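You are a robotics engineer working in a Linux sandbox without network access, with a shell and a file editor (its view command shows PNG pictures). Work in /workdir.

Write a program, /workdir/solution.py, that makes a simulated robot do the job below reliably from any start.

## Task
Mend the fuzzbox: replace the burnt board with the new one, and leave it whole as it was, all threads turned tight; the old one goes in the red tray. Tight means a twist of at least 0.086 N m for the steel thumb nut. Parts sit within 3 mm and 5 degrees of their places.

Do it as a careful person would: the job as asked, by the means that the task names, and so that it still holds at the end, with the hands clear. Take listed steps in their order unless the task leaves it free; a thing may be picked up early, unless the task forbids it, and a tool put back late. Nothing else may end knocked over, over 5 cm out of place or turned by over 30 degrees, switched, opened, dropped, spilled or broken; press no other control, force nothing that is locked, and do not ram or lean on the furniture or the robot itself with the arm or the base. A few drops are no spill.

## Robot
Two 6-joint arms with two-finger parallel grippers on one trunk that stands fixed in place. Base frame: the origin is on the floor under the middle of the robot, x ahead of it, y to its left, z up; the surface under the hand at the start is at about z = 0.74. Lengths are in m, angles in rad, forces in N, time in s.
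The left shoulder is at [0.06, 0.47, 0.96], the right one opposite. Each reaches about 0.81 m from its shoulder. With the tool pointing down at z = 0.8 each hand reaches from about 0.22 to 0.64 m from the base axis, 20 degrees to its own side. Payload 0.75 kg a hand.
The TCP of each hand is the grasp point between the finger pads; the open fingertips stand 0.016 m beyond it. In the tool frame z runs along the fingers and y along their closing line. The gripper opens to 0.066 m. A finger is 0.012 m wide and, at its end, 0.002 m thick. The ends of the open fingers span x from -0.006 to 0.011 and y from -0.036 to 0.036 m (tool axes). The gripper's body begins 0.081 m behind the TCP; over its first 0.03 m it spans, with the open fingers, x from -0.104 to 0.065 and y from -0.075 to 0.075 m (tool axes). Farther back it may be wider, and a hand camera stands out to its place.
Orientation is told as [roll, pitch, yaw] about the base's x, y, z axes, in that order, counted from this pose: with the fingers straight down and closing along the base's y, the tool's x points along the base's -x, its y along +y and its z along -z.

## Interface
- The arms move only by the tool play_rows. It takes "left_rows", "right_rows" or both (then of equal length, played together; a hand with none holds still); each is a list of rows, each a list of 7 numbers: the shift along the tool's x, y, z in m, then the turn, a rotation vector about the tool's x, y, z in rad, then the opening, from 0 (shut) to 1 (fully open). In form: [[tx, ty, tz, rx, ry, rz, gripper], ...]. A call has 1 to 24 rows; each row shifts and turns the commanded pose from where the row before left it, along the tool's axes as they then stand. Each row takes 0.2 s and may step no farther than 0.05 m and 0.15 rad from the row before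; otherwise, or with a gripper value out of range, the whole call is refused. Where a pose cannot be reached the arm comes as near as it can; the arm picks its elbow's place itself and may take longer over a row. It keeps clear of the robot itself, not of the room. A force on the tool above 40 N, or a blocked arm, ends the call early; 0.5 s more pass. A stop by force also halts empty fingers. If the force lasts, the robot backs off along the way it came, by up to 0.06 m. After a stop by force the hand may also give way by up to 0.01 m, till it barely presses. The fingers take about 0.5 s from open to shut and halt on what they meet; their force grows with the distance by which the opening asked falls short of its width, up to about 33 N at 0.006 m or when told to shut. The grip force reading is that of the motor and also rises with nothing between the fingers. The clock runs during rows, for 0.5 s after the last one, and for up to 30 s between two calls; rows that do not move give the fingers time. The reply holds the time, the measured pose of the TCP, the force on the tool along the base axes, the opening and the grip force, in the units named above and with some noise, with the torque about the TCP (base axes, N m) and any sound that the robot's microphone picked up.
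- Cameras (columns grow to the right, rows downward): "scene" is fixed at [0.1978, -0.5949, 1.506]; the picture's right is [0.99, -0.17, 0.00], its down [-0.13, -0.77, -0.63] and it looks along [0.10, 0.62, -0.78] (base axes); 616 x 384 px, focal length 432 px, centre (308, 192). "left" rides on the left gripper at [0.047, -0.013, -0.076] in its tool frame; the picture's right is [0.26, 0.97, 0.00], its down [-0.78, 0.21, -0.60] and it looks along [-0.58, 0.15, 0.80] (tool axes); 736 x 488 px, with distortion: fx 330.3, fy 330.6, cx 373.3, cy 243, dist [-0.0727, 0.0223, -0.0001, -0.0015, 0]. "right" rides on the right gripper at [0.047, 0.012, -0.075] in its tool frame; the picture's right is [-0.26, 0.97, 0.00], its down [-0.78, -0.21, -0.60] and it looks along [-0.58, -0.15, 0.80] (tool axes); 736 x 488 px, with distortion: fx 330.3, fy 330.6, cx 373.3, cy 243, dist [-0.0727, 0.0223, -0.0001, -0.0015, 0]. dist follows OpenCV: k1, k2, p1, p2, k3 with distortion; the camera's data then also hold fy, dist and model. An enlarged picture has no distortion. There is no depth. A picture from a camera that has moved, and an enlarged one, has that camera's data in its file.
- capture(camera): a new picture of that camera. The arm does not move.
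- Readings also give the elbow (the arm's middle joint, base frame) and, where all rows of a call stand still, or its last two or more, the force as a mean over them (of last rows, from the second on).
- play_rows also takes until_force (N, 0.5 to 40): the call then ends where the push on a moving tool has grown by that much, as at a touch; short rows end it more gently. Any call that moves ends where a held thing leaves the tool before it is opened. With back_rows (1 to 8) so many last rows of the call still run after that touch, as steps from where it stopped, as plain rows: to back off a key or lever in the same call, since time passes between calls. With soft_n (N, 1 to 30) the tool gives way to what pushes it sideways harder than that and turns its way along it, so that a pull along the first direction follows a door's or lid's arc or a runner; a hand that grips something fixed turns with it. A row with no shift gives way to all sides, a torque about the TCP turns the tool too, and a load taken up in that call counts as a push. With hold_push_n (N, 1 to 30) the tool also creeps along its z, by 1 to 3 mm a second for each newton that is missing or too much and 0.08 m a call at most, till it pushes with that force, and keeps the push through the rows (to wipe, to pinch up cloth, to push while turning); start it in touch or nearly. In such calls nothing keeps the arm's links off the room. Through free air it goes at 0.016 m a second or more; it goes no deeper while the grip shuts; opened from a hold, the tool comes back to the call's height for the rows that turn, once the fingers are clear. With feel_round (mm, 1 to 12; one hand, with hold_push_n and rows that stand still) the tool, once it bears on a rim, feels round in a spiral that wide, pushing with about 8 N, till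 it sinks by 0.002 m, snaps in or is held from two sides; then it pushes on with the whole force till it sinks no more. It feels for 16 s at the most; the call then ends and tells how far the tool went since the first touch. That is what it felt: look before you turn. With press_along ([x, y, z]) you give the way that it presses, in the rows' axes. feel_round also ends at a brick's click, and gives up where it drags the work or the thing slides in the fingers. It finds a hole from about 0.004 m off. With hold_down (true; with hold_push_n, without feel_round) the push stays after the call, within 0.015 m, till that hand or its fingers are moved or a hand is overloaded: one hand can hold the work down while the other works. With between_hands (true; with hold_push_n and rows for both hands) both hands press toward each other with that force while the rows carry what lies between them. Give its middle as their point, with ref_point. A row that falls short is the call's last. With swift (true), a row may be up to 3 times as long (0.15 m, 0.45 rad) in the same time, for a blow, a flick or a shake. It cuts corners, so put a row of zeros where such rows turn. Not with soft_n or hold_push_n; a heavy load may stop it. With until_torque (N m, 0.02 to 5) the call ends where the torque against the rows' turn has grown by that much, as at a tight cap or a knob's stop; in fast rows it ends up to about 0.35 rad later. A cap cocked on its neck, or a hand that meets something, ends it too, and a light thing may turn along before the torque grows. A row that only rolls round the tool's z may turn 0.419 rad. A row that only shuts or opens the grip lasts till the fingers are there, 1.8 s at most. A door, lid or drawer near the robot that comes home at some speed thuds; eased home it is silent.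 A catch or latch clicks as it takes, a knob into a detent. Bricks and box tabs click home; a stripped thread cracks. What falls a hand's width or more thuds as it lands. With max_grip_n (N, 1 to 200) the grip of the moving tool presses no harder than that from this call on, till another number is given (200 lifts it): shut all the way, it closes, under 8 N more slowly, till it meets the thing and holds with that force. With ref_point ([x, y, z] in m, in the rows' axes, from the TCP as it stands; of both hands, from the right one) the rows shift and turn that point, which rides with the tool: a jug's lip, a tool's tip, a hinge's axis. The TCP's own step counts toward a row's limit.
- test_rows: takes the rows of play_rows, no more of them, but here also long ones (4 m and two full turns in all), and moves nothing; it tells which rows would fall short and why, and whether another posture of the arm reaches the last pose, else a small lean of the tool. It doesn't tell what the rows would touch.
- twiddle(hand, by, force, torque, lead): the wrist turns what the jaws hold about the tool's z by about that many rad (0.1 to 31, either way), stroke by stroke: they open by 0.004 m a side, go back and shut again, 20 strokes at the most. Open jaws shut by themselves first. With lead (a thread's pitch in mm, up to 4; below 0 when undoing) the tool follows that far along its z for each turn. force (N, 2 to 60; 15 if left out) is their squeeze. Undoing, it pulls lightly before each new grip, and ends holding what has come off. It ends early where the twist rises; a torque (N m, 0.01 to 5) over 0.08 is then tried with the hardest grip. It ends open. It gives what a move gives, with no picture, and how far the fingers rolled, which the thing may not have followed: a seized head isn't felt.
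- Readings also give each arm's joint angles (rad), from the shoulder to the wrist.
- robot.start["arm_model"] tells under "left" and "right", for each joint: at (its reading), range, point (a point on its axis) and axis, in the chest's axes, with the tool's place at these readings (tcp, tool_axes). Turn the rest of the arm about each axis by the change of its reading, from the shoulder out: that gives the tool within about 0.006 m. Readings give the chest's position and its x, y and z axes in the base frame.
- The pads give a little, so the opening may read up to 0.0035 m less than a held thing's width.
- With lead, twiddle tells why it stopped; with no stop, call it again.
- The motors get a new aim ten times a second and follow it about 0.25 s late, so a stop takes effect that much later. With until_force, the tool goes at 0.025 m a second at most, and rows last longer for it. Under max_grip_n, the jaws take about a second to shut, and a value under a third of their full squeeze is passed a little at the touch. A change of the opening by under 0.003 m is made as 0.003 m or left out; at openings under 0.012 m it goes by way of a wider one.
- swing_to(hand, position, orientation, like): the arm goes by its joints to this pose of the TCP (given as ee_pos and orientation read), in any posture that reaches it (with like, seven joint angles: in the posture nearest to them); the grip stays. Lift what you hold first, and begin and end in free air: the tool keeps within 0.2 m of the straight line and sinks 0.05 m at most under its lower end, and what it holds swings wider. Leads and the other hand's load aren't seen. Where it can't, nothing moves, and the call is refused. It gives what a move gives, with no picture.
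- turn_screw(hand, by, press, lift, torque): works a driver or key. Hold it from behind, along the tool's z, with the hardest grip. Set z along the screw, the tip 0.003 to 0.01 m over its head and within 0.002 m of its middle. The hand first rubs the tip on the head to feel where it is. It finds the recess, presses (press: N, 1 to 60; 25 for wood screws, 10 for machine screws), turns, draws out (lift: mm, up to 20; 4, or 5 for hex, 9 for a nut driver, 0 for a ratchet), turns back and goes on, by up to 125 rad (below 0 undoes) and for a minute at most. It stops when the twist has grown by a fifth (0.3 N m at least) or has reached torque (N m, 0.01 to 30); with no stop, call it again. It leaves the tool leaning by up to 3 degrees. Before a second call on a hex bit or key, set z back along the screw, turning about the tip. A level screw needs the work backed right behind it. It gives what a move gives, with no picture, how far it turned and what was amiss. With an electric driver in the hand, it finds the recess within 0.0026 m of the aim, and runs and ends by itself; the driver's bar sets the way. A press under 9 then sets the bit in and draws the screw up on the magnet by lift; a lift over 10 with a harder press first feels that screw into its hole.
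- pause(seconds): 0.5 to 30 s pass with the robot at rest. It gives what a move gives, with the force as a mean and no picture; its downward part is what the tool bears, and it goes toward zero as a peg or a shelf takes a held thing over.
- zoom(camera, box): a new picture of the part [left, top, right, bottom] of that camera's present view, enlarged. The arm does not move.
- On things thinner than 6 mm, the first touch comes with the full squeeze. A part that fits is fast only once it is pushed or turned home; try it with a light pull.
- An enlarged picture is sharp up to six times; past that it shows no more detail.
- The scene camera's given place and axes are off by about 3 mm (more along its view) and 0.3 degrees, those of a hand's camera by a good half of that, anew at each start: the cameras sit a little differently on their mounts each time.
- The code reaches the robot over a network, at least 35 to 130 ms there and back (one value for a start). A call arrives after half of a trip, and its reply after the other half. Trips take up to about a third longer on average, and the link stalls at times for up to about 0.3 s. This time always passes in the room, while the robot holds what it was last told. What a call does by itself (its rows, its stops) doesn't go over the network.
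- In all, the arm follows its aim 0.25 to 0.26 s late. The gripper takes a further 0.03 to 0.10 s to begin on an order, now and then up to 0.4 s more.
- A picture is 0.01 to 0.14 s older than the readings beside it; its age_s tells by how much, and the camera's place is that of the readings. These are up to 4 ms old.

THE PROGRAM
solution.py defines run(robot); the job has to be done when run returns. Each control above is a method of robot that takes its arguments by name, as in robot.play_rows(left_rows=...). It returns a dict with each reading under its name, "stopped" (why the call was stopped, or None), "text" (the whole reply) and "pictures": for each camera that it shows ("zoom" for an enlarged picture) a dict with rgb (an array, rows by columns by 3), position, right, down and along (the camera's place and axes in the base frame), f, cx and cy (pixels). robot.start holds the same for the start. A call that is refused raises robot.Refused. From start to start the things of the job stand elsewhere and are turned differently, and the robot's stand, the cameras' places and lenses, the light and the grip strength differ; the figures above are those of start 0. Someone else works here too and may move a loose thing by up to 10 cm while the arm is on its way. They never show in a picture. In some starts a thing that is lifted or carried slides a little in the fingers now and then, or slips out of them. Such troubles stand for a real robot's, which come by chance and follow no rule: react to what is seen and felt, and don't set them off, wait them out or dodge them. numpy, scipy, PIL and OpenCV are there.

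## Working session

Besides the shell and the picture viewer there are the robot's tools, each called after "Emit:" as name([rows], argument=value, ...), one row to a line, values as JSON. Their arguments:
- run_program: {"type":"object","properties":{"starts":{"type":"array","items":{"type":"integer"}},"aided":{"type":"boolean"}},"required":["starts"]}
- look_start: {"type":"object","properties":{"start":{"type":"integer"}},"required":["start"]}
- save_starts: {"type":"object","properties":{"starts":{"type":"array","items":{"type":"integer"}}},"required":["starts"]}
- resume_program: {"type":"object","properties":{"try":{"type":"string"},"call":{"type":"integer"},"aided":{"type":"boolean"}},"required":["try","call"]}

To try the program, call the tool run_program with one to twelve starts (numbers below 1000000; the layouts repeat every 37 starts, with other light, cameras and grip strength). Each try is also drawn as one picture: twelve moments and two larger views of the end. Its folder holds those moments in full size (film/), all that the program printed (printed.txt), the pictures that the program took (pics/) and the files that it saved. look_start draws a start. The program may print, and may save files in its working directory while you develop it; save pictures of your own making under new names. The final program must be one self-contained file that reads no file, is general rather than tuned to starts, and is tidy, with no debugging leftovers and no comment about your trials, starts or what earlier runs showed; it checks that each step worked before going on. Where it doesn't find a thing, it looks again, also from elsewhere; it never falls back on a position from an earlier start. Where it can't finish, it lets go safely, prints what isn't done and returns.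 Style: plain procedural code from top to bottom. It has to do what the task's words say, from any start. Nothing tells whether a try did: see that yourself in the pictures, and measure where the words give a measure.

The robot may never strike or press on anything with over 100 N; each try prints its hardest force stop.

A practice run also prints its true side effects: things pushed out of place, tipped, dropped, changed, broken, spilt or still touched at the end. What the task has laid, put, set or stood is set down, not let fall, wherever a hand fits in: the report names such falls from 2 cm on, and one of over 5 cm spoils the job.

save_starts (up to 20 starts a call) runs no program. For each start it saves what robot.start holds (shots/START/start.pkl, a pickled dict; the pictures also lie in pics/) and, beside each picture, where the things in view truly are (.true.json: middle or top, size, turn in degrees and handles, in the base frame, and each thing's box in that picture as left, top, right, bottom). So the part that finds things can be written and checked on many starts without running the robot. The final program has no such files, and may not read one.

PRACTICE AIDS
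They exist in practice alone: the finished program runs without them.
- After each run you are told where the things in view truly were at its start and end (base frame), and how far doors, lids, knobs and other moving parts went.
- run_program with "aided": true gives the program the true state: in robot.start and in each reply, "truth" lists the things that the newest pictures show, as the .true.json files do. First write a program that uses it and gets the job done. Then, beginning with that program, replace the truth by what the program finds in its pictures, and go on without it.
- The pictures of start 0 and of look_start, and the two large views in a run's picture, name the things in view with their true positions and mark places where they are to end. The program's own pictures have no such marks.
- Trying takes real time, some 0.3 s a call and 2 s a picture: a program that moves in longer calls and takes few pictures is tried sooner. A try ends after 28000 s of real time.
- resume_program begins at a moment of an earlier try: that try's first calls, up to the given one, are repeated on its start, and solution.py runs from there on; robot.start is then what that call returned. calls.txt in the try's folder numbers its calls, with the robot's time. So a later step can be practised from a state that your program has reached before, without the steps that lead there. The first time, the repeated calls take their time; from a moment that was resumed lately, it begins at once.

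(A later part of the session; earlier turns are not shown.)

```bash
cd /workdir/dev; cat parts/10_head.py; cat parts/30_arm.py
```

```text
"""Mend the fuzzbox: take it apart, swap the board and put it together again.

Poses are 4 x 4 matrices in the base frame. A thing's shape is a list of convex
solids, whose outlines are fitted to the edges in the hand cameras' pictures.
"""
from types import SimpleNamespace

import cv2
import numpy as np
from numpy.linalg import inv, norm
from scipy.optimize import least_squares
from scipy.spatial.transform import Rotation

X, Y, Z = np.eye(3)
DOWN = np.diag([-1.0, 1.0, -1.0])  # tool axes with the fingers straight down
JOINTS = [0, 1, 3, 4, 5, 6]
STICTION = np.array([0.0045, 0.013, 0.007, 0.002, 0.003, 0.005])  # rad that a joint trails its command
STIFFNESS = np.array([80.0, 245.0, 215.0, 58.0, 92.0, 40.0])  # N m for each rad that it is held back
REACH = 0.565  # shoulder to wrist, with the elbow still well bent
WRIST = 0.2  # wrist to TCP
TIP = 0.016  # TCP to fingertips
PINCH = np.array([0.002, 0, 0.010])  # where the pads take hold, in tool axes
NEAREST = 0.28  # least x at which a hand gets down to the table beside the robot's stand
SPAN = 0.066  # full opening
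TABLE = 0.74
DECK = TABLE + 0.043  # top face of the cover on the closed box
THREAD = 0.0046  # how far a nut rises before it is free
LEAD = 0.0008 / (2 * np.pi)  # and how far for each rad
TIGHT = 0.086  # twist at which a nut counts as tight
STROKE = 5.5  # turn of the wrist for each grip on a nut
TRAVEL = 0.865  # height of the TCP between places


# ---------------------------------------------------------------- geometry

def turn(vector):
    return cv2.Rodrigues(np.asarray(vector, float))[0]


def turn_vector(matrix):
    return Rotation.from_matrix(matrix[:3, :3]).as_rotvec()


def frame(place=(0, 0, 0), axes=None):
    pose = np.eye(4)
    pose[:3, 3] = place
    if axes is not None:
        pose[:3, :3] = axes
    return pose


def level(place, yaw=0.0):
    return frame(place, turn(yaw * Z))


def yaw_of(pose):
    return np.arctan2(pose[1, 0], pose[0, 0])


def wrap(angle):
    return (angle + np.pi) % (2 * np.pi) - np.pi


def carry(pose, points):
    return np.asarray(points, float) @ pose[:3, :3].T + pose[:3, 3]


def difference(pose, other):
    """Shift and turn vector that lead from other to pose."""
    return np.r_[pose[:3, 3] - other[:3, 3], turn_vector(pose @ inv(other))]


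def nudge(pose, change):
    return frame(pose[:3, 3] + change[:3], turn(change[3:]) @ pose[:3, :3])


def raised(pose, height):
    return frame(height * Z) @ pose


def prism(plan, *heights):
    return np.array([[x, y, z] for z in heights for x, y in plan])


def circle(radius, x=0.0, y=0.0):
    return [(x + radius * np.cos(a), y + radius * np.sin(a)) for a in np.arange(32) * np.pi / 16]


def oblong(length, width, radius=0.0, x=0.0, y=0.0):
    arc = np.linspace(0, np.pi / 2, 4 if radius else 1)
    return [(x + i * (length / 2 - radius * (1 - np.cos(a))), y + j * (width / 2 - radius * (1 - np.sin(a))))
            for i in (-1, 1) for j in (-1, 1) for a in arc]


def require(condition, trouble):
    if not condition:
        raise RuntimeError(trouble)


# ---------------------------------------------------------------- arms

def new_arm(robot, name):
    """Everything known of one arm. fix holds what calibration finds: offsets of
    the six joints, a shift of the base, and a shift and turn of the camera."""
    model, chest = robot.start["arm_model"][name], np.array(robot.start["chest position"])
    axes = np.array(model["axis"])[JOINTS]
    arm = SimpleNamespace(
        robot=robot, name=name, side=1 if name == "left" else -1, zero=np.array(model["at"])[JOINTS],
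        points=np.array(model["point"])[JOINTS] + chest, axes=axes / norm(axes, axis=1)[:, None],
        tool=frame(model["tcp"] + chest, Rotation.from_matrix(np.transpose(model["tool_axes"])).as_matrix()),
        fix=np.zeros(15), lead=np.zeros(6), sag=np.array([0, -0.014, -0.008, 0, 0, 0]), opening=SPAN,
        tips=np.zeros((0, 3)), bare=0, held=None, pressing=False, snapped=False, at_rest=False)
    arm.mount = inv(read_pose(arm, robot.start)) @ camera_pose(robot.start["pictures"][name])
    take_readings(arm, robot.start)
    arm.command = chain(arm, arm.angles + arm.sag)[0]
    return arm


def read_pose(arm, reply):
    axes = Rotation.from_euler("xyz", reply[arm.name + "_orientation"]).as_matrix() @ DOWN
    return frame(reply[arm.name + "_ee_pos"], axes)


def camera_pose(picture):
    axes = np.transpose([picture[key] for key in ("right", "down", "along")])
    return frame(picture["position"], Rotation.from_matrix(axes).as_matrix())


def chain(arm, angles):
    """The tool's pose as the robot reckons it at these joint angles, and its Jacobian."""
    pose, points, axes = np.eye(4), [], []
    for point, axis, angle in zip(arm.points, arm.axes, angles - arm.zero):
        points.append(carry(pose, point))
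        axes.append(pose[:3, :3] @ axis)
        spin = turn(axis * angle)
        pose = pose @ frame(point - spin @ point, spin)
    pose = pose @ arm.tool
    return pose, np.hstack([np.cross(axes, pose[:3, 3] - points), axes]).T


def true_pose(arm, angles, fix):
    return frame(fix[6:9]) @ chain(arm, angles + fix[:6])[0]


def true_camera(arm, angles, fix):
    return true_pose(arm, angles, fix) @ nudge(arm.mount, fix[9:])


def angles_at(arm, reading, rough):
    """Joint angles near the rough ones that agree with a pose as it was read."""
    pose, rates = chain(arm, rough)
    weight = np.array([20, 20, 20, 2, 2, 2])
    rates = rates * weight[:, None]
    return rough + np.linalg.solve(rates.T @ rates + np.eye(6), rates.T @ (difference(reading, pose) * weight))


def angles_for(arm, goal, angles):
    """Joint angles that truly put the tool at goal, or as near as the elbow allows."""
    for _ in range(25):
        pose, rates = chain(arm, angles + arm.fix[:6])
        weight = np.array([1, 1, 1, 0.05, 0.05, 0.05])
        miss, rates = difference(goal, frame(arm.fix[6:9]) @ pose) * weight, rates * weight[:, None]
        step = np.linalg.lstsq(rates, miss, rcond=None)[0]
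        if angles[2] + step[2] < 0.42:
            bend, column = 0.42 - angles[2], rates[:, 2].copy()
            rates[:, 2] = 0
            step = np.linalg.lstsq(rates, miss - bend * column, rcond=None)[0]
            step[2] = bend
        angles = angles + step * 0.3 / max(0.3, np.abs(step).max())
        if np.abs(step).max() < 1e-4:
            break
    return angles


def take_readings(arm, reply):
    arm.angles = angles_at(arm, read_pose(arm, reply), np.array(reply[arm.name + "_joint angles"])[JOINTS])
    arm.pose = true_pose(arm, arm.angles, arm.fix)
    arm.width = reply[arm.name + "_gripper_width"]
    arm.snapped |= "snap" in reply["text"]


def play(arm, commands, **options):
    """Send these commanded poses, with more between them where a row would be too long."""
    rows = []
    for command in commands:
        start, way = arm.command, difference(command, arm.command)
        only_rolls = norm(way[:3]) + norm(np.cross(way[3:], start[:3, 2])) < 1e-7
        count = int(max(norm(way[:3]) / 0.048, norm(way[3:]) / (0.41 if only_rolls else 0.145))) + 1
        for share in np.arange(1, count + 1) / count:
            step = inv(arm.command) @ nudge(start, way * share)
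            rows.append(np.r_[step[:3, 3], turn_vector(step), arm.opening / SPAN].round(7).tolist())
            arm.command = nudge(start, way * share)
    arm.at_rest = False
    for first in range(0, len(rows), 24):
        reply = arm.robot.play_rows(**{arm.name + "_rows": rows[first:first + 24]}, **options)
        take_readings(arm, reply)
        if reply["stopped"]:
            for either in (arm, arm.other):
                take_readings(either, reply)
                either.command, either.at_rest = chain(either, either.angles + either.sag)[0], False
            require("torque grew" in reply["text"], f"the {arm.name} hand was stopped: {reply['stopped']}")
            break
        if "out of reach" in reply["text"]:
            arm.command = chain(arm, arm.angles + arm.sag + arm.lead)[0]
            break
    return reply


def move(arm, *goals, stride=0.03, free=True, **options):
    """Go through the goals in straight lines. Each joint's command runs ahead by its
    friction; in free air, what is missed at the end corrects the following moves."""
    pose, angles, commands = arm.pose, arm.angles, []
    for goal in goals:
        spin = (facing(arm, goal) - facing(arm, pose)) * np.r_[0, 0, 0, Z]
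        way = difference(nudge(goal, -spin), pose)
        count = int(max(norm(way[:3]) / stride, norm((way + spin)[3:]) / 0.12)) + 1
        shares = list(np.arange(1, count + 1) / count)
        if goal is goals[-1] and norm(way[:3]) > 0.008 * count:
            shares[-1:] = [1 - 0.4 / count, 1 - 0.12 / count, 1]
        for share in shares:
            following = angles_for(arm, nudge(nudge(pose, way * share), spin * share), angles)
            arm.lead = np.clip(arm.lead + 2.5 * (following - angles), -STICTION, STICTION)
            angles = following
            commands.append(chain(arm, angles + arm.lead + arm.sag)[0])
        pose = goal
    reply = play(arm, commands, **options)
    if free and np.abs(angles - arm.angles).max() < 0.04:
        arm.sag = arm.sag + 0.5 * (angles - arm.angles)
    return reply


def swing(arm, goal):
    """Go to the goal joint by joint, which also leads through a straight wrist and sets the command anew."""
    bearing = heading(arm, carry(goal, -WRIST * Z))
    twist = facing(arm, goal) - bearing
    seeds = [np.array([-arm.side * bearing, 0.3, 1.8, 0, bend, arm.side * twist]) for bend in (1.0, -0.8)]
    angles = min((angles_for(arm, goal, seed) for seed in seeds), key=lambda found: abs(found[3]))
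    command = chain(arm, angles + arm.sag)[0]
    reply = arm.robot.swing_to(hand=arm.name, position=command[:3, 3].tolist(), like=np.insert(angles, 2, 0).tolist(),
                               orientation=Rotation.from_matrix(command[:3, :3] @ DOWN).as_euler("xyz").tolist())
    take_readings(arm, reply)
    arm.command = chain(arm, arm.angles)[0] if reply["stopped"] else command
    arm.lead, arm.at_rest = np.zeros(6), False
    require(not reply["stopped"], f"the {arm.name} hand was stopped: {reply['stopped']}")


def grip(arm, opening, **options):
    arm.opening = min(opening, SPAN)
    return play(arm, [arm.command], **options)


def roll(arm, angle, pace=0.4, **options):
    """Turn the wrist alone, clockwise as seen from above."""
    angles = np.linspace(0, angle, int(abs(angle) / pace) + 2)[1:]
    return play(arm, [arm.command @ frame(axes=turn(between * Z)) for between in angles], **options)


def bear(arm, angles, force, **options):
    """Push with this force on what holds the hand at these joint angles."""
    arm.lead = np.zeros(6)
    command = chain(arm, angles + arm.sag + chain(arm, angles)[1][:3].T @ force / STIFFNESS)[0]
    way = difference(command, arm.command)
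    count = int(norm(way[:3]) / 0.006) + 1
    return play(arm, [nudge(arm.command, way * k / count) for k in range(1, count + 1)], **options)


def heading(arm, place):
    """The yaw that points from the shoulder to this place."""
    away = place[:2] - arm.points[1][:2]
    return np.arctan2(away[1], away[0])


def facing(arm, pose):
    """The hand's yaw, counted so that the wrist's roll stays within its range."""
    bearing = heading(arm, carry(pose, -WRIST * Z))
    return bearing + wrap(np.arctan2(-pose[0, 1], pose[1, 1]) - bearing)


def stretch(arm, pose):
    return norm(carry(pose, -WRIST * Z) - arm.points[1] - arm.fix[6:9])


def best_arm(job, *poses):
    """The arm that gets to all of these poses most easily."""
    return min(job.arms, key=lambda arm: max(norm(pose[:2, 3] - arm.points[1][:2]) for pose in poses))


def hand_pose(place, yaw, lean=0.0):
    """Fingers down, the camera looking along yaw, the fingertips leant that way."""
    return frame(place, turn(yaw * Z) @ turn(-lean * Y) @ DOWN)


def travel(arm, goal):
    """Go to the goal over the top of the work, keeping near the robot so as to pass in front of the leaflet."""
    stations = [raised(pose, max(0.0, TRAVEL - pose[2, 3])) for pose in (arm.pose, goal)]
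    near, far = sorted(stations, key=lambda pose: pose[0, 3])
    surplus = far[0, 3] - max(near[0, 3], 0.38)
    if surplus > 0.02 and abs(far[1, 3] - near[1, 3]) > 0.1:
        stations.insert(1, frame(-surplus * X) @ far)
    elif norm(difference(goal, arm.pose) * [1, 1, 0, 0.1, 0.1, 0.1]) < 0.015:
        stations = []
    move(arm, *stations, goal)


def descend(arm, goal):
    travel(arm, raised(goal, 0.03))
    for height in (0.016, 0.006, 0):
        move(arm, raised(goal, height), stride=0.004)


def rest(arm):
    """Take the hand out of the other one's way."""
    if arm.pressing:
        bear(arm, arm.angles, 0 * Z)
        clear = raised(arm.pose @ frame(-0.08 * Z), 0.055)
        move(arm, raised(arm.pose, 0.01), raised(arm.pose @ frame(-0.05 * Z), 0.015), clear,
             frame([0, 0.08 * arm.side, 0.02]) @ clear, stride=0.015, free=False)
        arm.pressing = False
    elif arm.pose[2, 3] < TRAVEL:
        move(arm, raised(arm.pose, TRAVEL + 0.02 - arm.pose[2, 3]))
    if not arm.at_rest:
        swing(arm, hand_pose([0.3, 0.38 * arm.side, 0.97], -0.4 * arm.side))
        arm.at_rest = True


def stand_back(job):
    for arm in sorted(job.arms, key=lambda either: either.pressing):
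        rest(arm)
```

```bash
cd /workdir/dev; cat parts/70_job.py
```

```text
# ---------------------------------------------------------------- steps

def get_bearings(job, box):
    """Find the box, calibrate the arms on it, and find the new board and the red tray."""
    box.pose = level([0.39, 0.03, DECK])
    require(any(calibrate_both(job) for arm in job.arms for _ in search(job, arm, box, 0.2)),
            "the fuzzbox was not seen clearly")
    box.home = box.pose
    for arm, thing, height in zip(job.arms, (job.spare, job.tray), (TABLE + 0.004, TABLE)):
        thing.pose = level([box.pose[0, 3], box.pose[1, 3] + 0.28 * arm.side, height])
        require(any(inspect(arm, thing) for _ in search(job, arm, thing, 0.18)), thing.name + " was not found")


def shift_box(job, goal):
    """Take the closed box by its footswitch, just clear of the table, to the goal. Tells whether it had to be moved."""
    box, arm = job.box, best_arm(job, job.box.pose, goal)
    for count in range(4):
        find(job, arm, box)
        if norm(difference(goal, box.pose) * [1, 1, 0, 0, 0, 0.1]) < 0.01:
            return count > 0
        grasp(job, arm, job.cover, grip_pose(arm, job.cover, box.pose, goal))
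        hand = hand_for(arm, goal)
        move(arm, raised(arm.pose, 0.018), raised(hand, 0.018), hand, stride=0.006, free=False)
        reached = arm.pose @ job.cover.in_hand
        box.pose = level([*reached[:2, 3], DECK], yaw_of(reached))
        withdraw(arm)
    raise RuntimeError("the fuzzbox does not follow the hand")


def draw_up_box(job, box):
    """Set the box where both hands get at it, clear of the trays, and keep a place free for the cover."""
    x, y = np.clip(box.pose[:2, 3], [0.382, -0.045], [0.405, 0.045])
    y = np.clip(y, job.tray.pose[1, 3] + 0.2, job.spare.pose[1, 3] - 0.2)
    if shift_box(job, level([x, y, DECK], np.clip(yaw_of(box.pose), -1.9, -1.7))):
        require(calibrate_both(job), "the fuzzbox was not seen clearly")
    require(any(choose_spot(job, arm, job.cover) for arm in job.arms), "there is no room on the table for the cover")


def put_back_box(job, box):
    shift_box(job, box.home)


def begin_removal(job, arm, part):
    require(choose_spot(job, arm, part), "there is no room on the table for " + part.name)
    find(job, arm, job.box)


def unplug(job, arm, part, hand):
    """Pull a push-fit part off, harder and harder, while the other hand holds the box down."""
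    hold_box(job, arm.other, part)
    grasp(job, arm, part, hand)
    start, angles = arm.pose, arm.angles
    for force in range(6, 36, 2):
        reply = bear(arm, angles, force * Z)
        if "pop" in reply["text"] or arm.pose[2, 3] > start[2, 3] + 0.004:
            break
    note('pulled', part.name, force, "pop" in reply["text"])
    lift_off(job, arm, start)
    rest(arm.other)


def push_home(job, arm):
    """Push the held part down, harder and harder, until it snaps in."""
    angles = arm.angles
    for force in range(13, 41, 3):
        if not arm.snapped:
            bear(arm, angles, -force * Z)
            note('   push', force, round(height_over_seat(job, arm) * 1e3, 1))
    require(arm.snapped, arm.held.name + " does not snap in")


def take_off_knob(job, knob):
    arm = best_arm(job, pose_of(job, knob))
    begin_removal(job, arm, knob)
    place = carry(pose_of(job, knob), knob.pinch)
    held_from = facing(arm.other, pressing_pose(arm.other, job.box.pose, knob))
    apart = np.clip(wrap(held_from - heading(arm, place)) * arm.side, 1.3, 2.1)
    unplug(job, arm, knob, pinch_pose(arm, place, held_from - apart * arm.side)[0])
    set_down(arm, knob.spot)


def nut_pose(job, nut, yaw):
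    return hand_pose(pose_of(job, nut)[:3, 3] + (0.0035 + TIP) * Z, yaw)


def reach_for_nut(job, arm, nut):
    reach_for(job, arm, nut, nut_pose(job, nut, heading(arm, pose_of(job, nut)[:3, 3])))


def wind_back(job, arm, nut, angle, inset=0.0005):
    """Open, turn the wrist to this angle from its middle, see where the nut is now and
    take it again, by inset off the wrist's axis toward the middle of the pads."""
    if arm.opening == 0:
        bear(arm, arm.angles, 3 * Z)
    grip(arm, 0.042)
    roll(arm, arm.side * arm.angles[5] + angle)
    require(glimpse(look(arm), job.box), "the fuzzbox is no longer where it was")
    goal = nut_pose(job, nut, facing(arm, arm.pose)) @ frame(-inset * X)
    for allowed in np.linspace(0.001, 0.0018, 9):
        if norm(difference(goal, arm.pose)[:3] / [1, 1, 1.6]) > allowed:
            move(arm, goal, stride=0.002)
    note('   wind', (difference(arm.pose, goal) * 1e3).round(1), round(nut.rise * 1e3, 1))
    grip(arm, 0)
    require(abs(arm.width - nut.width) < 0.003, "the fingers missed " + nut.name)
    bear(arm, arm.angles, -7 * Z)


def screw(job, arm, nut, angle, pace=0.4, **options):
    """Turn the nut clockwise, keeping count of its height. Tells whether the twist ended the turn."""
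    before = arm.angles[5]
    stopped = roll(arm, angle, pace, **options)["stopped"]
    nut.rise += arm.side * (arm.angles[5] - before) * LEAD
    nut.seat[2, 3] = np.clip(nut.rise, 0, THREAD)
    set_fitted(job, nut, True)
    if stopped: note('stop', options, nut.rise / LEAD, arm.angles[5] - before)
    return stopped


def comes_off(job, arm, nut):
    """Lift the nut a little and see whether the box stays behind."""
    wind_back(job, arm, nut, STROKE / 2)
    screw(job, arm, nut, -STROKE / 2)
    start = arm.pose
    nut.in_hand, arm.held = inv(start) @ level([*start[:2, 3], pose_of(job, nut)[2, 3]]), nut
    move(arm, raised(start, 0.012), stride=0.002, free=False)
    box, _ = fit(check_hold(arm), CLOSED, job.box.pose, [0.005] * 3 + [0.05] * 3)
    gap = (arm.pose @ nut.in_hand - box @ nut.seat)[2, 3]
    note('free?', gap * 1e3, (arm.pose[2, 3] - start[2, 3]) * 1e3)
    if gap < 0.005:
        move(arm, start, stride=0.002, free=False)
        let_go(arm)
    return gap >= 0.005


def take_off_nut(job, nut):
    arm = best_arm(job, pose_of(job, nut))
    begin_removal(job, arm, nut)
    reach_for_nut(job, arm, nut)
    for _ in range(14):
        if nut.rise > THREAD and comes_off(job, arm, nut):
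            lift_off(job, arm, arm.pose)
            return set_down(arm, nut.spot)
        wind_back(job, arm, nut, STROKE / 2)
        screw(job, arm, nut, -STROKE)
    raise RuntimeError(nut.name + " does not come off")


def take_off_cover(job, cover):
    arm = next((arm for arm in job.arms if choose_spot(job, arm, cover)), None)
    require(arm, "there is no room on the table for the cover")
    find(job, arm, job.box)
    grasp(job, arm, cover, grip_pose(arm, cover, job.box.pose, cover.spot))
    lift_off(job, arm, arm.pose)
    set_down(arm, cover.spot)


def take_out_board(job, board):
    arm = best_arm(job, pose_of(job, board), job.tray.pose)
    find(job, arm, job.box)
    unplug(job, arm, board, grip_pose(arm, board, pose_of(job, board)))
    move(arm, raised(arm.pose, 0.045), stride=0.007)


def tray_place(job, arm):
    """Where the burnt board goes in the red tray: turned as suits the arm."""
    place = job.tray.pose[:3, 3]
    return level(place + 0.004 * Z, heading(arm, place) + (0 if arm.side > 0 else np.pi))


def lies_in_tray(job, arm, board):
    find(job, arm, board)
    find(job, arm, job.tray)
    return (np.abs(carry(inv(job.tray.pose) @ board.pose, PLATE)[:, :2]) < np.array(job.tray.size) / 2).all()


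def put_in_tray(job, board):
    arm = next((arm for arm in job.arms if arm.held), best_arm(job, board.pose, job.tray.pose))
    if not arm.held:
        if lies_in_tray(job, arm, board):
            return
        pick_up(job, arm, board, tray_place(job, arm))
    travel(arm, raised(hand_for(arm, tray_place(job, arm)), 0.1))
    if not glimpse(check_hold(arm), job.tray):
        find(job, arm, job.tray)
    set_down(arm, tray_place(job, arm))
    require(lies_in_tray(job, arm, board), board.name + " is not in the red tray")


def fetch(job, part, gap):
    """Pick the part up and lower it onto its seat. Gives the arm that holds it there."""
    seat = job.box.pose @ part.seat
    arm = best_arm(job, part.pose, seat)
    pick_up(job, arm, part, seat)
    lower_in(job, arm, gap)
    return arm


def plug_in(job, part):
    arm = fetch(job, part, part.depth / 2 + 0.0005)
    push_home(job, arm)
    set_fitted(job, part, True)
    withdraw(arm)


def put_on(job, part):
    arm = fetch(job, part, 0.0045)
    part.rise = part.seat[2, 3]
    set_fitted(job, part, True)
    withdraw(arm)


def put_on_cover(job, cover):
    """The held cover will hide the box, so the hand looks at the box first, as it will stand over it."""
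    arm = best_arm(job, cover.pose, job.box.pose)
    find(job, arm, job.box)
    glimpse(look_from(arm, raised(grip_pose(arm, cover, job.box.pose, cover.pose), 0.05)), job.box)
    put_on(job, cover)


def run_down(job, arm, nut):
    """Give the nut one stroke, near the cover a slow one in overlapping parts. Tells whether the twist rose."""
    wind_back(job, arm, nut, -STROKE / 2)
    if nut.rise > 0.0015:
        return screw(job, arm, nut, STROKE, until_torque=0.08)
    for _ in range(3):
        if screw(job, arm, nut, (STROKE + 0.4) / 3, 0.085, until_torque=0.08):
            return True
        screw(job, arm, nut, -0.2)
    return False


def tighten(job, nut):
    """Run the nut down until the twist rises, then try it with twice the twist that counts as tight."""
    arm = best_arm(job, pose_of(job, nut))
    find(job, arm, job.box)
    reach_for_nut(job, arm, nut)
    for _ in range(14):
        if run_down(job, arm, nut):
            withdraw(arm)
            swing(arm, raised(arm.pose, 0.02))
            reach_for_nut(job, arm, nut)
            wind_back(job, arm, nut, 0, 0.002)
            if screw(job, arm, nut, 0.7, 0.03, until_torque=2 * TIGHT):
                screw(job, arm, nut, 0.06, 0.03)
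                withdraw(arm)
                stand_back(job)
                return require(nut.rise < 0.0015, nut.name + " jams before it is down")
    raise RuntimeError(nut.name + " does not get tight")


# ---------------------------------------------------------------- the job

def recover(job):
    """After something went wrong, empty both hands safely and bring them to rest."""
    for arm in job.arms:
        part = arm.held
        if part:
            grip(arm, 0)
            set_fitted(job, part, arm.snapped or (part.fitted and height_over_seat(job, arm) < part.depth))
            reached = arm.pose @ part.in_hand
            part.pose = level([*reached[:2, 3], part.level_z], yaw_of(reached))
        if part and not part.fitted and arm.width > 0.004:
            move(arm, raised(arm.pose, 0.03), stride=0.004, free=False)
            rest(arm.other)
            if part.spot is None or norm((part.spot - part.pose)[:2, 3]) < 0.01:
                choose_spot(job, arm, part)
            set_down(arm, part.pose if part.spot is None else part.spot)
        elif arm.opening == 0 and not arm.pressing and not arm.at_rest:
            withdraw(arm)
    stand_back(job)


def finish(job):
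    """Leave the hands empty and clear; a part that can't be set on the table stays on what stopped it."""
    if not any(attempt(job, recover) for _ in range(3)):
        for arm in job.arms:
            if arm.held:
                withdraw(arm)
        stand_back(job)


def attempt(job, action, *things):
    """Whether the action went through; if not, says why."""
    try:
        action(job, *things)
    except (RuntimeError, ValueError, cv2.error, job.robot.Refused) as trouble:
        print("Trouble:", trouble)
        note('TROUBLE', action.__name__, trouble)
        return False
    return True


def carry_out(job, step, thing):
    fitted = thing.fitted
    for _ in range(4):
        if attempt(job, step, thing):
            return True
        if not any(attempt(job, recover) for _ in range(3)):
            return False
        if thing.fitted != fitted:
            return True
    return False


def steps_of(job):
    steps = [(get_bearings, job.box, "find {}, the new board and the red tray"),
             (draw_up_box, job.box, "set {} within reach")]
    steps += [(take_off_knob, knob, "pull off {}") for knob in job.knobs]
    steps += [(take_off_nut, nut, "unscrew {}") for nut in job.nuts]
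    steps += [(take_off_cover, job.cover, "lift off {}"), (take_out_board, job.burnt, "pull out {}"),
              (put_in_tray, job.burnt, "put {} in the red tray"), (plug_in, job.spare, "plug in {}"),
              (put_on_cover, job.cover, "put {} back on")]
    for nut in job.nuts:
        steps += [(put_on, nut, "put {} back on"), (tighten, nut, "tighten {}")]
    steps += [(plug_in, knob, "push {} back on") for knob in job.knobs]
    return steps + [(put_back_box, job.box, "put {} back in its place")]


def run(robot):
    job = new_job(robot)
    steps, undone = steps_of(job), []
    for count, (step, thing, _) in enumerate(steps):
        note('=====', count, step.__name__, thing.name)
        if carry_out(job, step, thing):
            continue
        undone.append(steps[count])
        if step not in (put_in_tray, tighten):  # nothing else waits for these two
            undone += steps[count + 1:]
            break
    if not attempt(job, finish):
        print("Not done: take the hands clear")
    for _, thing, wording in undone:
        print("Not done:", wording.format(thing.name))
    if not undone:
        print("The fuzzbox is mended.")
```

```bash
cd /workdir/dev; cat parts/60_hand.py; cat sm.sh lg.sh rng.sh go.sh build.sh ed.py
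```

```text
# ---------------------------------------------------------------- handling

def pinch_pose(arm, place, yaw, least=0.0):
    """The pose whose pads pinch the place, leant no more than the reach needs, and that lean."""
    for lean in np.arange(least, 0.7, 0.02):
        pose = hand_pose(place, yaw, lean * np.sign(np.cos(yaw - heading(arm, place)))) @ frame(-PINCH)
        if stretch(arm, pose) < REACH:
            break
    return pose, lean


def grip_pose(arm, part, *poses):
    """How the arm grips the part at the first pose so that it also gets to the others:
    a round part from anywhere, any other across its width."""
    lean = 0.0
    for pose in reversed(poses):
        place = carry(pose, part.pinch)
        yaw = heading(arm, place) if part.round else yaw_of(pose) + (0 if arm.side > 0 else np.pi)
        hand, lean = pinch_pose(arm, place, yaw, lean)
    return hand


def pressing_pose(arm, box, part):
    """How the arm's shut fingers, lying low, bear on the box while the other hand works on the part."""
    across, along, height = part.seat[:3, 3]
    if height < 0:
        tip, way = (0.033, -0.052, -0.005), (-0.56, 0.83)  # on the front rim of the open case
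    elif along > 0 and across * arm.side > 0:
        tip, way = (0.005, 0.008, 0), (-0.56, 0.83)  # in the middle, for the far knob
    else:
        tip, way = (0.056, 0.017, 0), (-0.87, 0.5)  # at its own end of the cover
    place = carry(box, np.multiply(tip, [-arm.side, 1, 1]))
    inward = -arm.side * wrap(yaw_of(box) + np.arctan2(way[1], -arm.side * way[0]))
    inward = max(inward, (0.41 - place[0]) / 0.075)  # keeps the wrist off the robot's stand
    return hand_pose(place, -arm.side * inward, 1.1) @ frame([-0.008, 0, -TIP])


def hold_box(job, arm, part):
    """Press the box down on the table until the arm is sent to rest."""
    goal = pressing_pose(arm, job.box.pose, part)
    stand_back(job)
    swing(arm, raised(goal, 0.08))
    arm.opening, arm.pressing = 0.0, True
    for height in (0.035, 0.014, 0.005):
        move(arm, raised(goal, height), stride=0.008)
    move(arm, raised(goal, -0.003), stride=0.002, free=False)
    require(abs(arm.pose[2, 3] - goal[2, 3]) < 0.005, "the holding hand met something on its way down")
    bear(arm, arm.angles, -27 * Z)
    require(abs(arm.pose[2, 3] - goal[2, 3]) < 0.007, "the holding hand slid off the box")


def reach_for(job, arm, part, hand):
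    """Bring the open fingers round the part, after a last look from just above it."""
    before, view = pose_of(job, part), look_from(arm, raised(hand, 0.04))
    require(glimpse(view, job.box if part.fitted else part), part.name + " is no longer where it was")
    arm.opening = part.width + 0.015
    descend(arm, pose_of(job, part) @ inv(before) @ hand)


def grasp(job, arm, part, hand):
    reach_for(job, arm, part, hand)
    grip(arm, 0)
    require(abs(arm.width - part.width) < 0.003, "the fingers missed " + part.name)
    part.in_hand = inv(arm.pose) @ pose_of(job, part)
    part.in_hand[1, 3] -= carry(part.in_hand, part.pinch)[1]
    arm.held, arm.snapped = part, False


def check_hold(arm):
    """See how the held part lies in the fingers now. Gives the picture, with the part marked as in the way."""
    part, view = arm.held, look(arm)
    require(arm.width > 0.004, part.name + " slipped out of the fingers")
    from_hand = dict(view, pose=inv(arm.pose) @ view["pose"])
    slack = [0.002, 0.0005, 0.001, 0.005, 0.02, 0.001 if part.round else 0.03]
    pose, support = fit(from_hand, part.shape, part.in_hand, slack)
    if support > 0.25:
        part.in_hand = pose
    for solid, *_ in part.shape:
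        blank_out(view, carry(arm.pose @ part.in_hand, solid * [1.1, 1.1, 1]))
    return view


def hand_for(arm, pose):
    """The hand's pose that brings the held part to this pose; a round part may end turned about its axis."""
    hand = pose @ inv(arm.held.in_hand)
    if arm.held.round:
        hand = level(pose[:3, 3], heading(arm, pose[:3, 3]) - facing(arm, hand)) @ frame(-pose[:3, 3]) @ hand
    return hand


def let_go(arm):
    bear(arm, arm.angles, 0 * Z)
    grip(arm, arm.width + 0.014)
    arm.held = None


def withdraw(arm):
    let_go(arm)
    move(arm, raised(arm.pose, 0.035), stride=0.007, free=False)


def set_down(arm, pose):
    part = arm.held
    travel(arm, raised(hand_for(arm, pose), 0.035))
    check_hold(arm)
    hand = hand_for(arm, pose)
    for height in (0.018, 0.005):
        move(arm, raised(hand, height), stride=0.005)
    move(arm, raised(hand, -0.002), stride=0.002, free=False)
    reached = arm.pose @ part.in_hand
    note('down', part.name, (difference(reached, pose) * 1e3).round(1))
    require(reached[2, 3] < pose[2, 3] + 0.007, "something is in the way of " + part.name)
    part.pose, part.spot = level([*reached[:2, 3], pose[2, 3]], yaw_of(reached)), None
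    withdraw(arm)


def pick_up(job, arm, part, goal):
    find(job, arm, part)
    grasp(job, arm, part, grip_pose(arm, part, part.pose, goal))
    part.spot = part.pose
    move(arm, raised(arm.pose, 0.02), stride=0.005, free=False)


def height_over_seat(job, arm):
    return (arm.pose @ arm.held.in_hand)[2, 3] - (job.box.pose @ arm.held.seat)[2, 3]


def lift_off(job, arm, start):
    """Draw the held part straight up until it is clear of its pins."""
    part = arm.held
    move(arm, raised(start, part.depth + 0.012), stride=0.002, free=False)
    require(arm.pose[2, 3] > start[2, 3] + part.depth + 0.002, part.name + " does not come off")
    part.pose = pose_of(job, part)
    set_fitted(job, part, False)


def sight_seat(job, arm):
    """Carry the held part over the box and see where exactly its seat is."""
    part = arm.held
    hand = raised(hand_for(arm, job.box.pose @ part.seat), 0.05 - part.seat[2, 3])
    travel(arm, hand @ frame(-0.022 * X) if part.pin else hand)
    view = check_hold(arm)
    if part is job.cover or not glimpse(view, job.box):
        watch_box(job, arm)
    if not part.pin:
        return job.box.pose @ part.seat
    pose, support = fit(view, part.pin, job.box.pose, [0.0015, 0.0015, 1e-4, 1e-4, 1e-4, 1e-4], (6, 4, 3, 3))
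    require(support > 0.25, "the pin for " + part.name + " is not where it was")
    return pose @ part.seat


def lower_in(job, arm, gap):
    """Lower the held part onto its seat, trying round about until it sinks to within this gap of it."""
    part = arm.held
    for count in range(6):
        offset = 0.0005 * np.sqrt(count) * turn(2.4 * count * Z) @ X
        hand = hand_for(arm, frame(offset) @ sight_seat(job, arm))
        travel(arm, raised(hand, part.depth + 0.02))
        for height in (0.012, 0.007, 0.003):
            move(arm, raised(hand, part.depth + height), stride=0.002)
        note('aim', part.name, (difference(arm.pose, hand) * 1e3).round(1), (offset * 1e3).round(1))
        move(arm, raised(hand, -0.002), stride=0.0012, free=False)
        note('   over seat', round(height_over_seat(job, arm) * 1e3, 1), (difference(arm.pose, hand) * 1e3).round(1))
        if height_over_seat(job, arm) > 0.002:
            bear(arm, arm.angles, -11 * Z)
            note('   pushed', round(height_over_seat(job, arm) * 1e3, 1), (difference(arm.pose, hand) * 1e3).round(1))
        if arm.width > 0.004 and height_over_seat(job, arm) < gap:
            return
        move(arm, raised(arm.pose, 0.015), stride=0.003, free=False)
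    raise RuntimeError(part.name + " does not go onto its seat")


def watch_box(job, arm):
    """Have the other hand make sure that the box is still there while this one's load hides it."""
    before, place, other = job.box.pose, job.box.pose[:3, 3], arm.other
    view = look_from(other, viewpoint(other, place, 0.22, heading(other, place), 0.45))
    blank_out(view, carry(arm.pose @ arm.held.in_hand, arm.held.shape[-1][0] * [1.05, 1.05, 1]))
    require(glimpse(view, job.box, 0.35) and norm((job.box.pose - before)[:2, 3]) < 0.012,
            "the fuzzbox is no longer where it was")
    job.box.pose = before


#!/bin/bash
# sm.sh run : short summary of each try
cd /workdir/runs; for d in ${1}*; do echo "## $d $(grep '^[0-9]' $d/log.txt | tail -1 | cut -d' ' -f1,2) $(tail -1 $d/printed.txt)"; awk '/^=====/{s=$2} /^[0-9]/{n=$1} /TROUBLE|Traceback|Error/{print "  ["s"]",n,substr($0,1,150)} /thud|crack|left the|leaves|clatter/{print "  ["s"]",substr($0,1,200)}' $d/log.txt | head -${2:-12}; done
#!/bin/bash
# lg.sh run [all]
cd /workdir/runs; d=$(ls -d ${1}* | tail -1)
if [ -n "$2" ]; then cut -c1-${3:-190} $d/log.txt; else grep -v '^[0-9]' $d/log.txt | cut -c1-200; fi
#!/bin/bash
# rng.sh run from to [width]
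cd /workdir/runs; awk -v a=$2 -v b=$3 '/^[0-9]/{n=$1+0} n>=a&&n<=b' $(ls -d ${1}* | tail -1)/log.txt | grep -v "look . pause" | cut -c1-${4:-130} | head -${5:-60}
#!/bin/bash
cd /workdir; cat dev/hdr.py dev/main.py > solution.py
#!/bin/bash
cd /workdir; cat dev/parts/*.py | grep -v "note(" > ${1:-solution.py}; python3 dev/lint.py ${1:-solution.py}; wc -l ${1:-solution.py}
import re
def sub(p,*pairs):
    p='/workdir/dev/parts/'+p+'.py';s=open(p).read()
    for a,b in zip(pairs[::2],pairs[1::2]):
        assert a in s,(p,a);s=s.replace(a,b)
    open(p,'w').write(s)
def fn(name,new):
    import glob
    for p in glob.glob('/workdir/dev/parts/*.py'):
        s=open(p).read();a=s.find('\ndef %s('%name)+1
        if a:
            m=re.search(r'\n\n\n|\Z',s[a:]);open(p,'w').write(s[:a]+new.strip()+s[a+m.start():] if new.strip() else s[:a]+s[a+m.end():]);return
    raise KeyError(name)
```

```bash
cd /workdir/dev; ./sm.sh 037 8; cat hdr.py | head -120; cat main.py
```

```text
## 037_start39 295 462s Not done: put the fuzzbox back in its place
  [3] 206 TROUBLE take_off_knob the fingers missed the right knob
  [3] 235 TROUBLE take_off_knob the right hand was stopped: stopped in row 18 (right hand): the force on the tool passed its limit at 40 N (the readings are fro
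  [3] 260 TROUBLE take_off_knob the right hand was stopped: stopped in row 18 (right hand): the force on the tool passed its limit at 40 N (the readings are fro
  [3] 285 TROUBLE take_off_knob the right hand was stopped: stopped in row 18 (right hand): the force on the tool passed its limit at 40 N (the readings are fro
  [3] 286 TROUBLE recover it found no way there; nothing moved
  [3] 287 TROUBLE recover it found no way there; nothing moved
  [3] 288 TROUBLE recover it found no way there; nothing moved
  [3] 289 TROUBLE recover it found no way there; nothing moved
## 037_start42 286 450s Not done: put the fuzzbox back in its place
  [3] 203 TROUBLE take_off_knob the right hand was stopped: stopped in row 18 (right hand): the force on the tool passed its limit at 40 N (the readings are fro
  [3] 232 TROUBLE take_off_knob the right hand was stopped: stopped in row 5 (right hand): the force on the tool passed its limit at 40 N (the readings are from
  [3] 257 TROUBLE take_off_knob the right hand was stopped: stopped in row 19 (right hand): the force on the tool passed its limit at 40 N (the readings are fro
  [3] 282 TROUBLE take_off_knob the right hand was stopped: stopped in row 19 (right hand): the force on the tool passed its limit at 40 N (the readings are fro
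## 037_start45 180 313s Not done: put the fuzzbox back in its place
  [2] 99 TROUBLE take_off_knob the left hand was stopped: stopped in row 16 (left hand): the force on the tool passed its limit at 46 N (the readings are from 
  [2] 124 TROUBLE take_off_knob the left hand was stopped: stopped in row 16 (left hand): the force on the tool passed its limit at 47 N (the readings are from 
  [2] 150 TROUBLE take_off_knob the left hand was stopped: stopped in row 15 (left hand): the force on the tool passed its limit at 48 N (the readings are from 
  [2] 175 TROUBLE take_off_knob the left hand was stopped: stopped in row 16 (left hand): the force on the tool passed its limit at 44 N (the readings are from 
## 037_start46 986 1477s The fuzzbox is mended.
  [3] 209 TROUBLE take_off_knob the right hand was stopped: stopped in row 19 (right hand): the force on the tool passed its limit at 40 N (the readings are fro
## 037_start50 991 1491s The fuzzbox is mended.
  [11] 595 TROUBLE put_on the left nut is no longer where it was
## 037_start59 1040 1532s The fuzzbox is mended.
  [2] 160 TROUBLE take_off_knob the left hand was stopped: stopped in row 14 (left hand): the force on the tool passed its limit at 49 N (the readings are from 
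  [11] 619 TROUBLE put_on the left nut is no longer where it was
import sys; sys.path.insert(0,'/workdir/dev')
import harness,pickle,numpy as np
M=harness.load()
def begin(robot,ck=None):
    n,state=pickle.load(open('/workdir/runs/'+ck,'rb')) if ck else (0,None)
    robot=harness.Proxy(robot,M,n);globals().update({k:v for k,v in M.__dict__.items() if k!='run' and k[:2]!='__'})
    if ck:
        for a in state[0] if isinstance(state,tuple) else state.arms: a.robot=robot
    return robot,state
def run(robot):
    import traceback
    robot,_=begin(robot)
    try: M.run(robot)
    except Exception: note(traceback.format_exc());print('CRASH')
```

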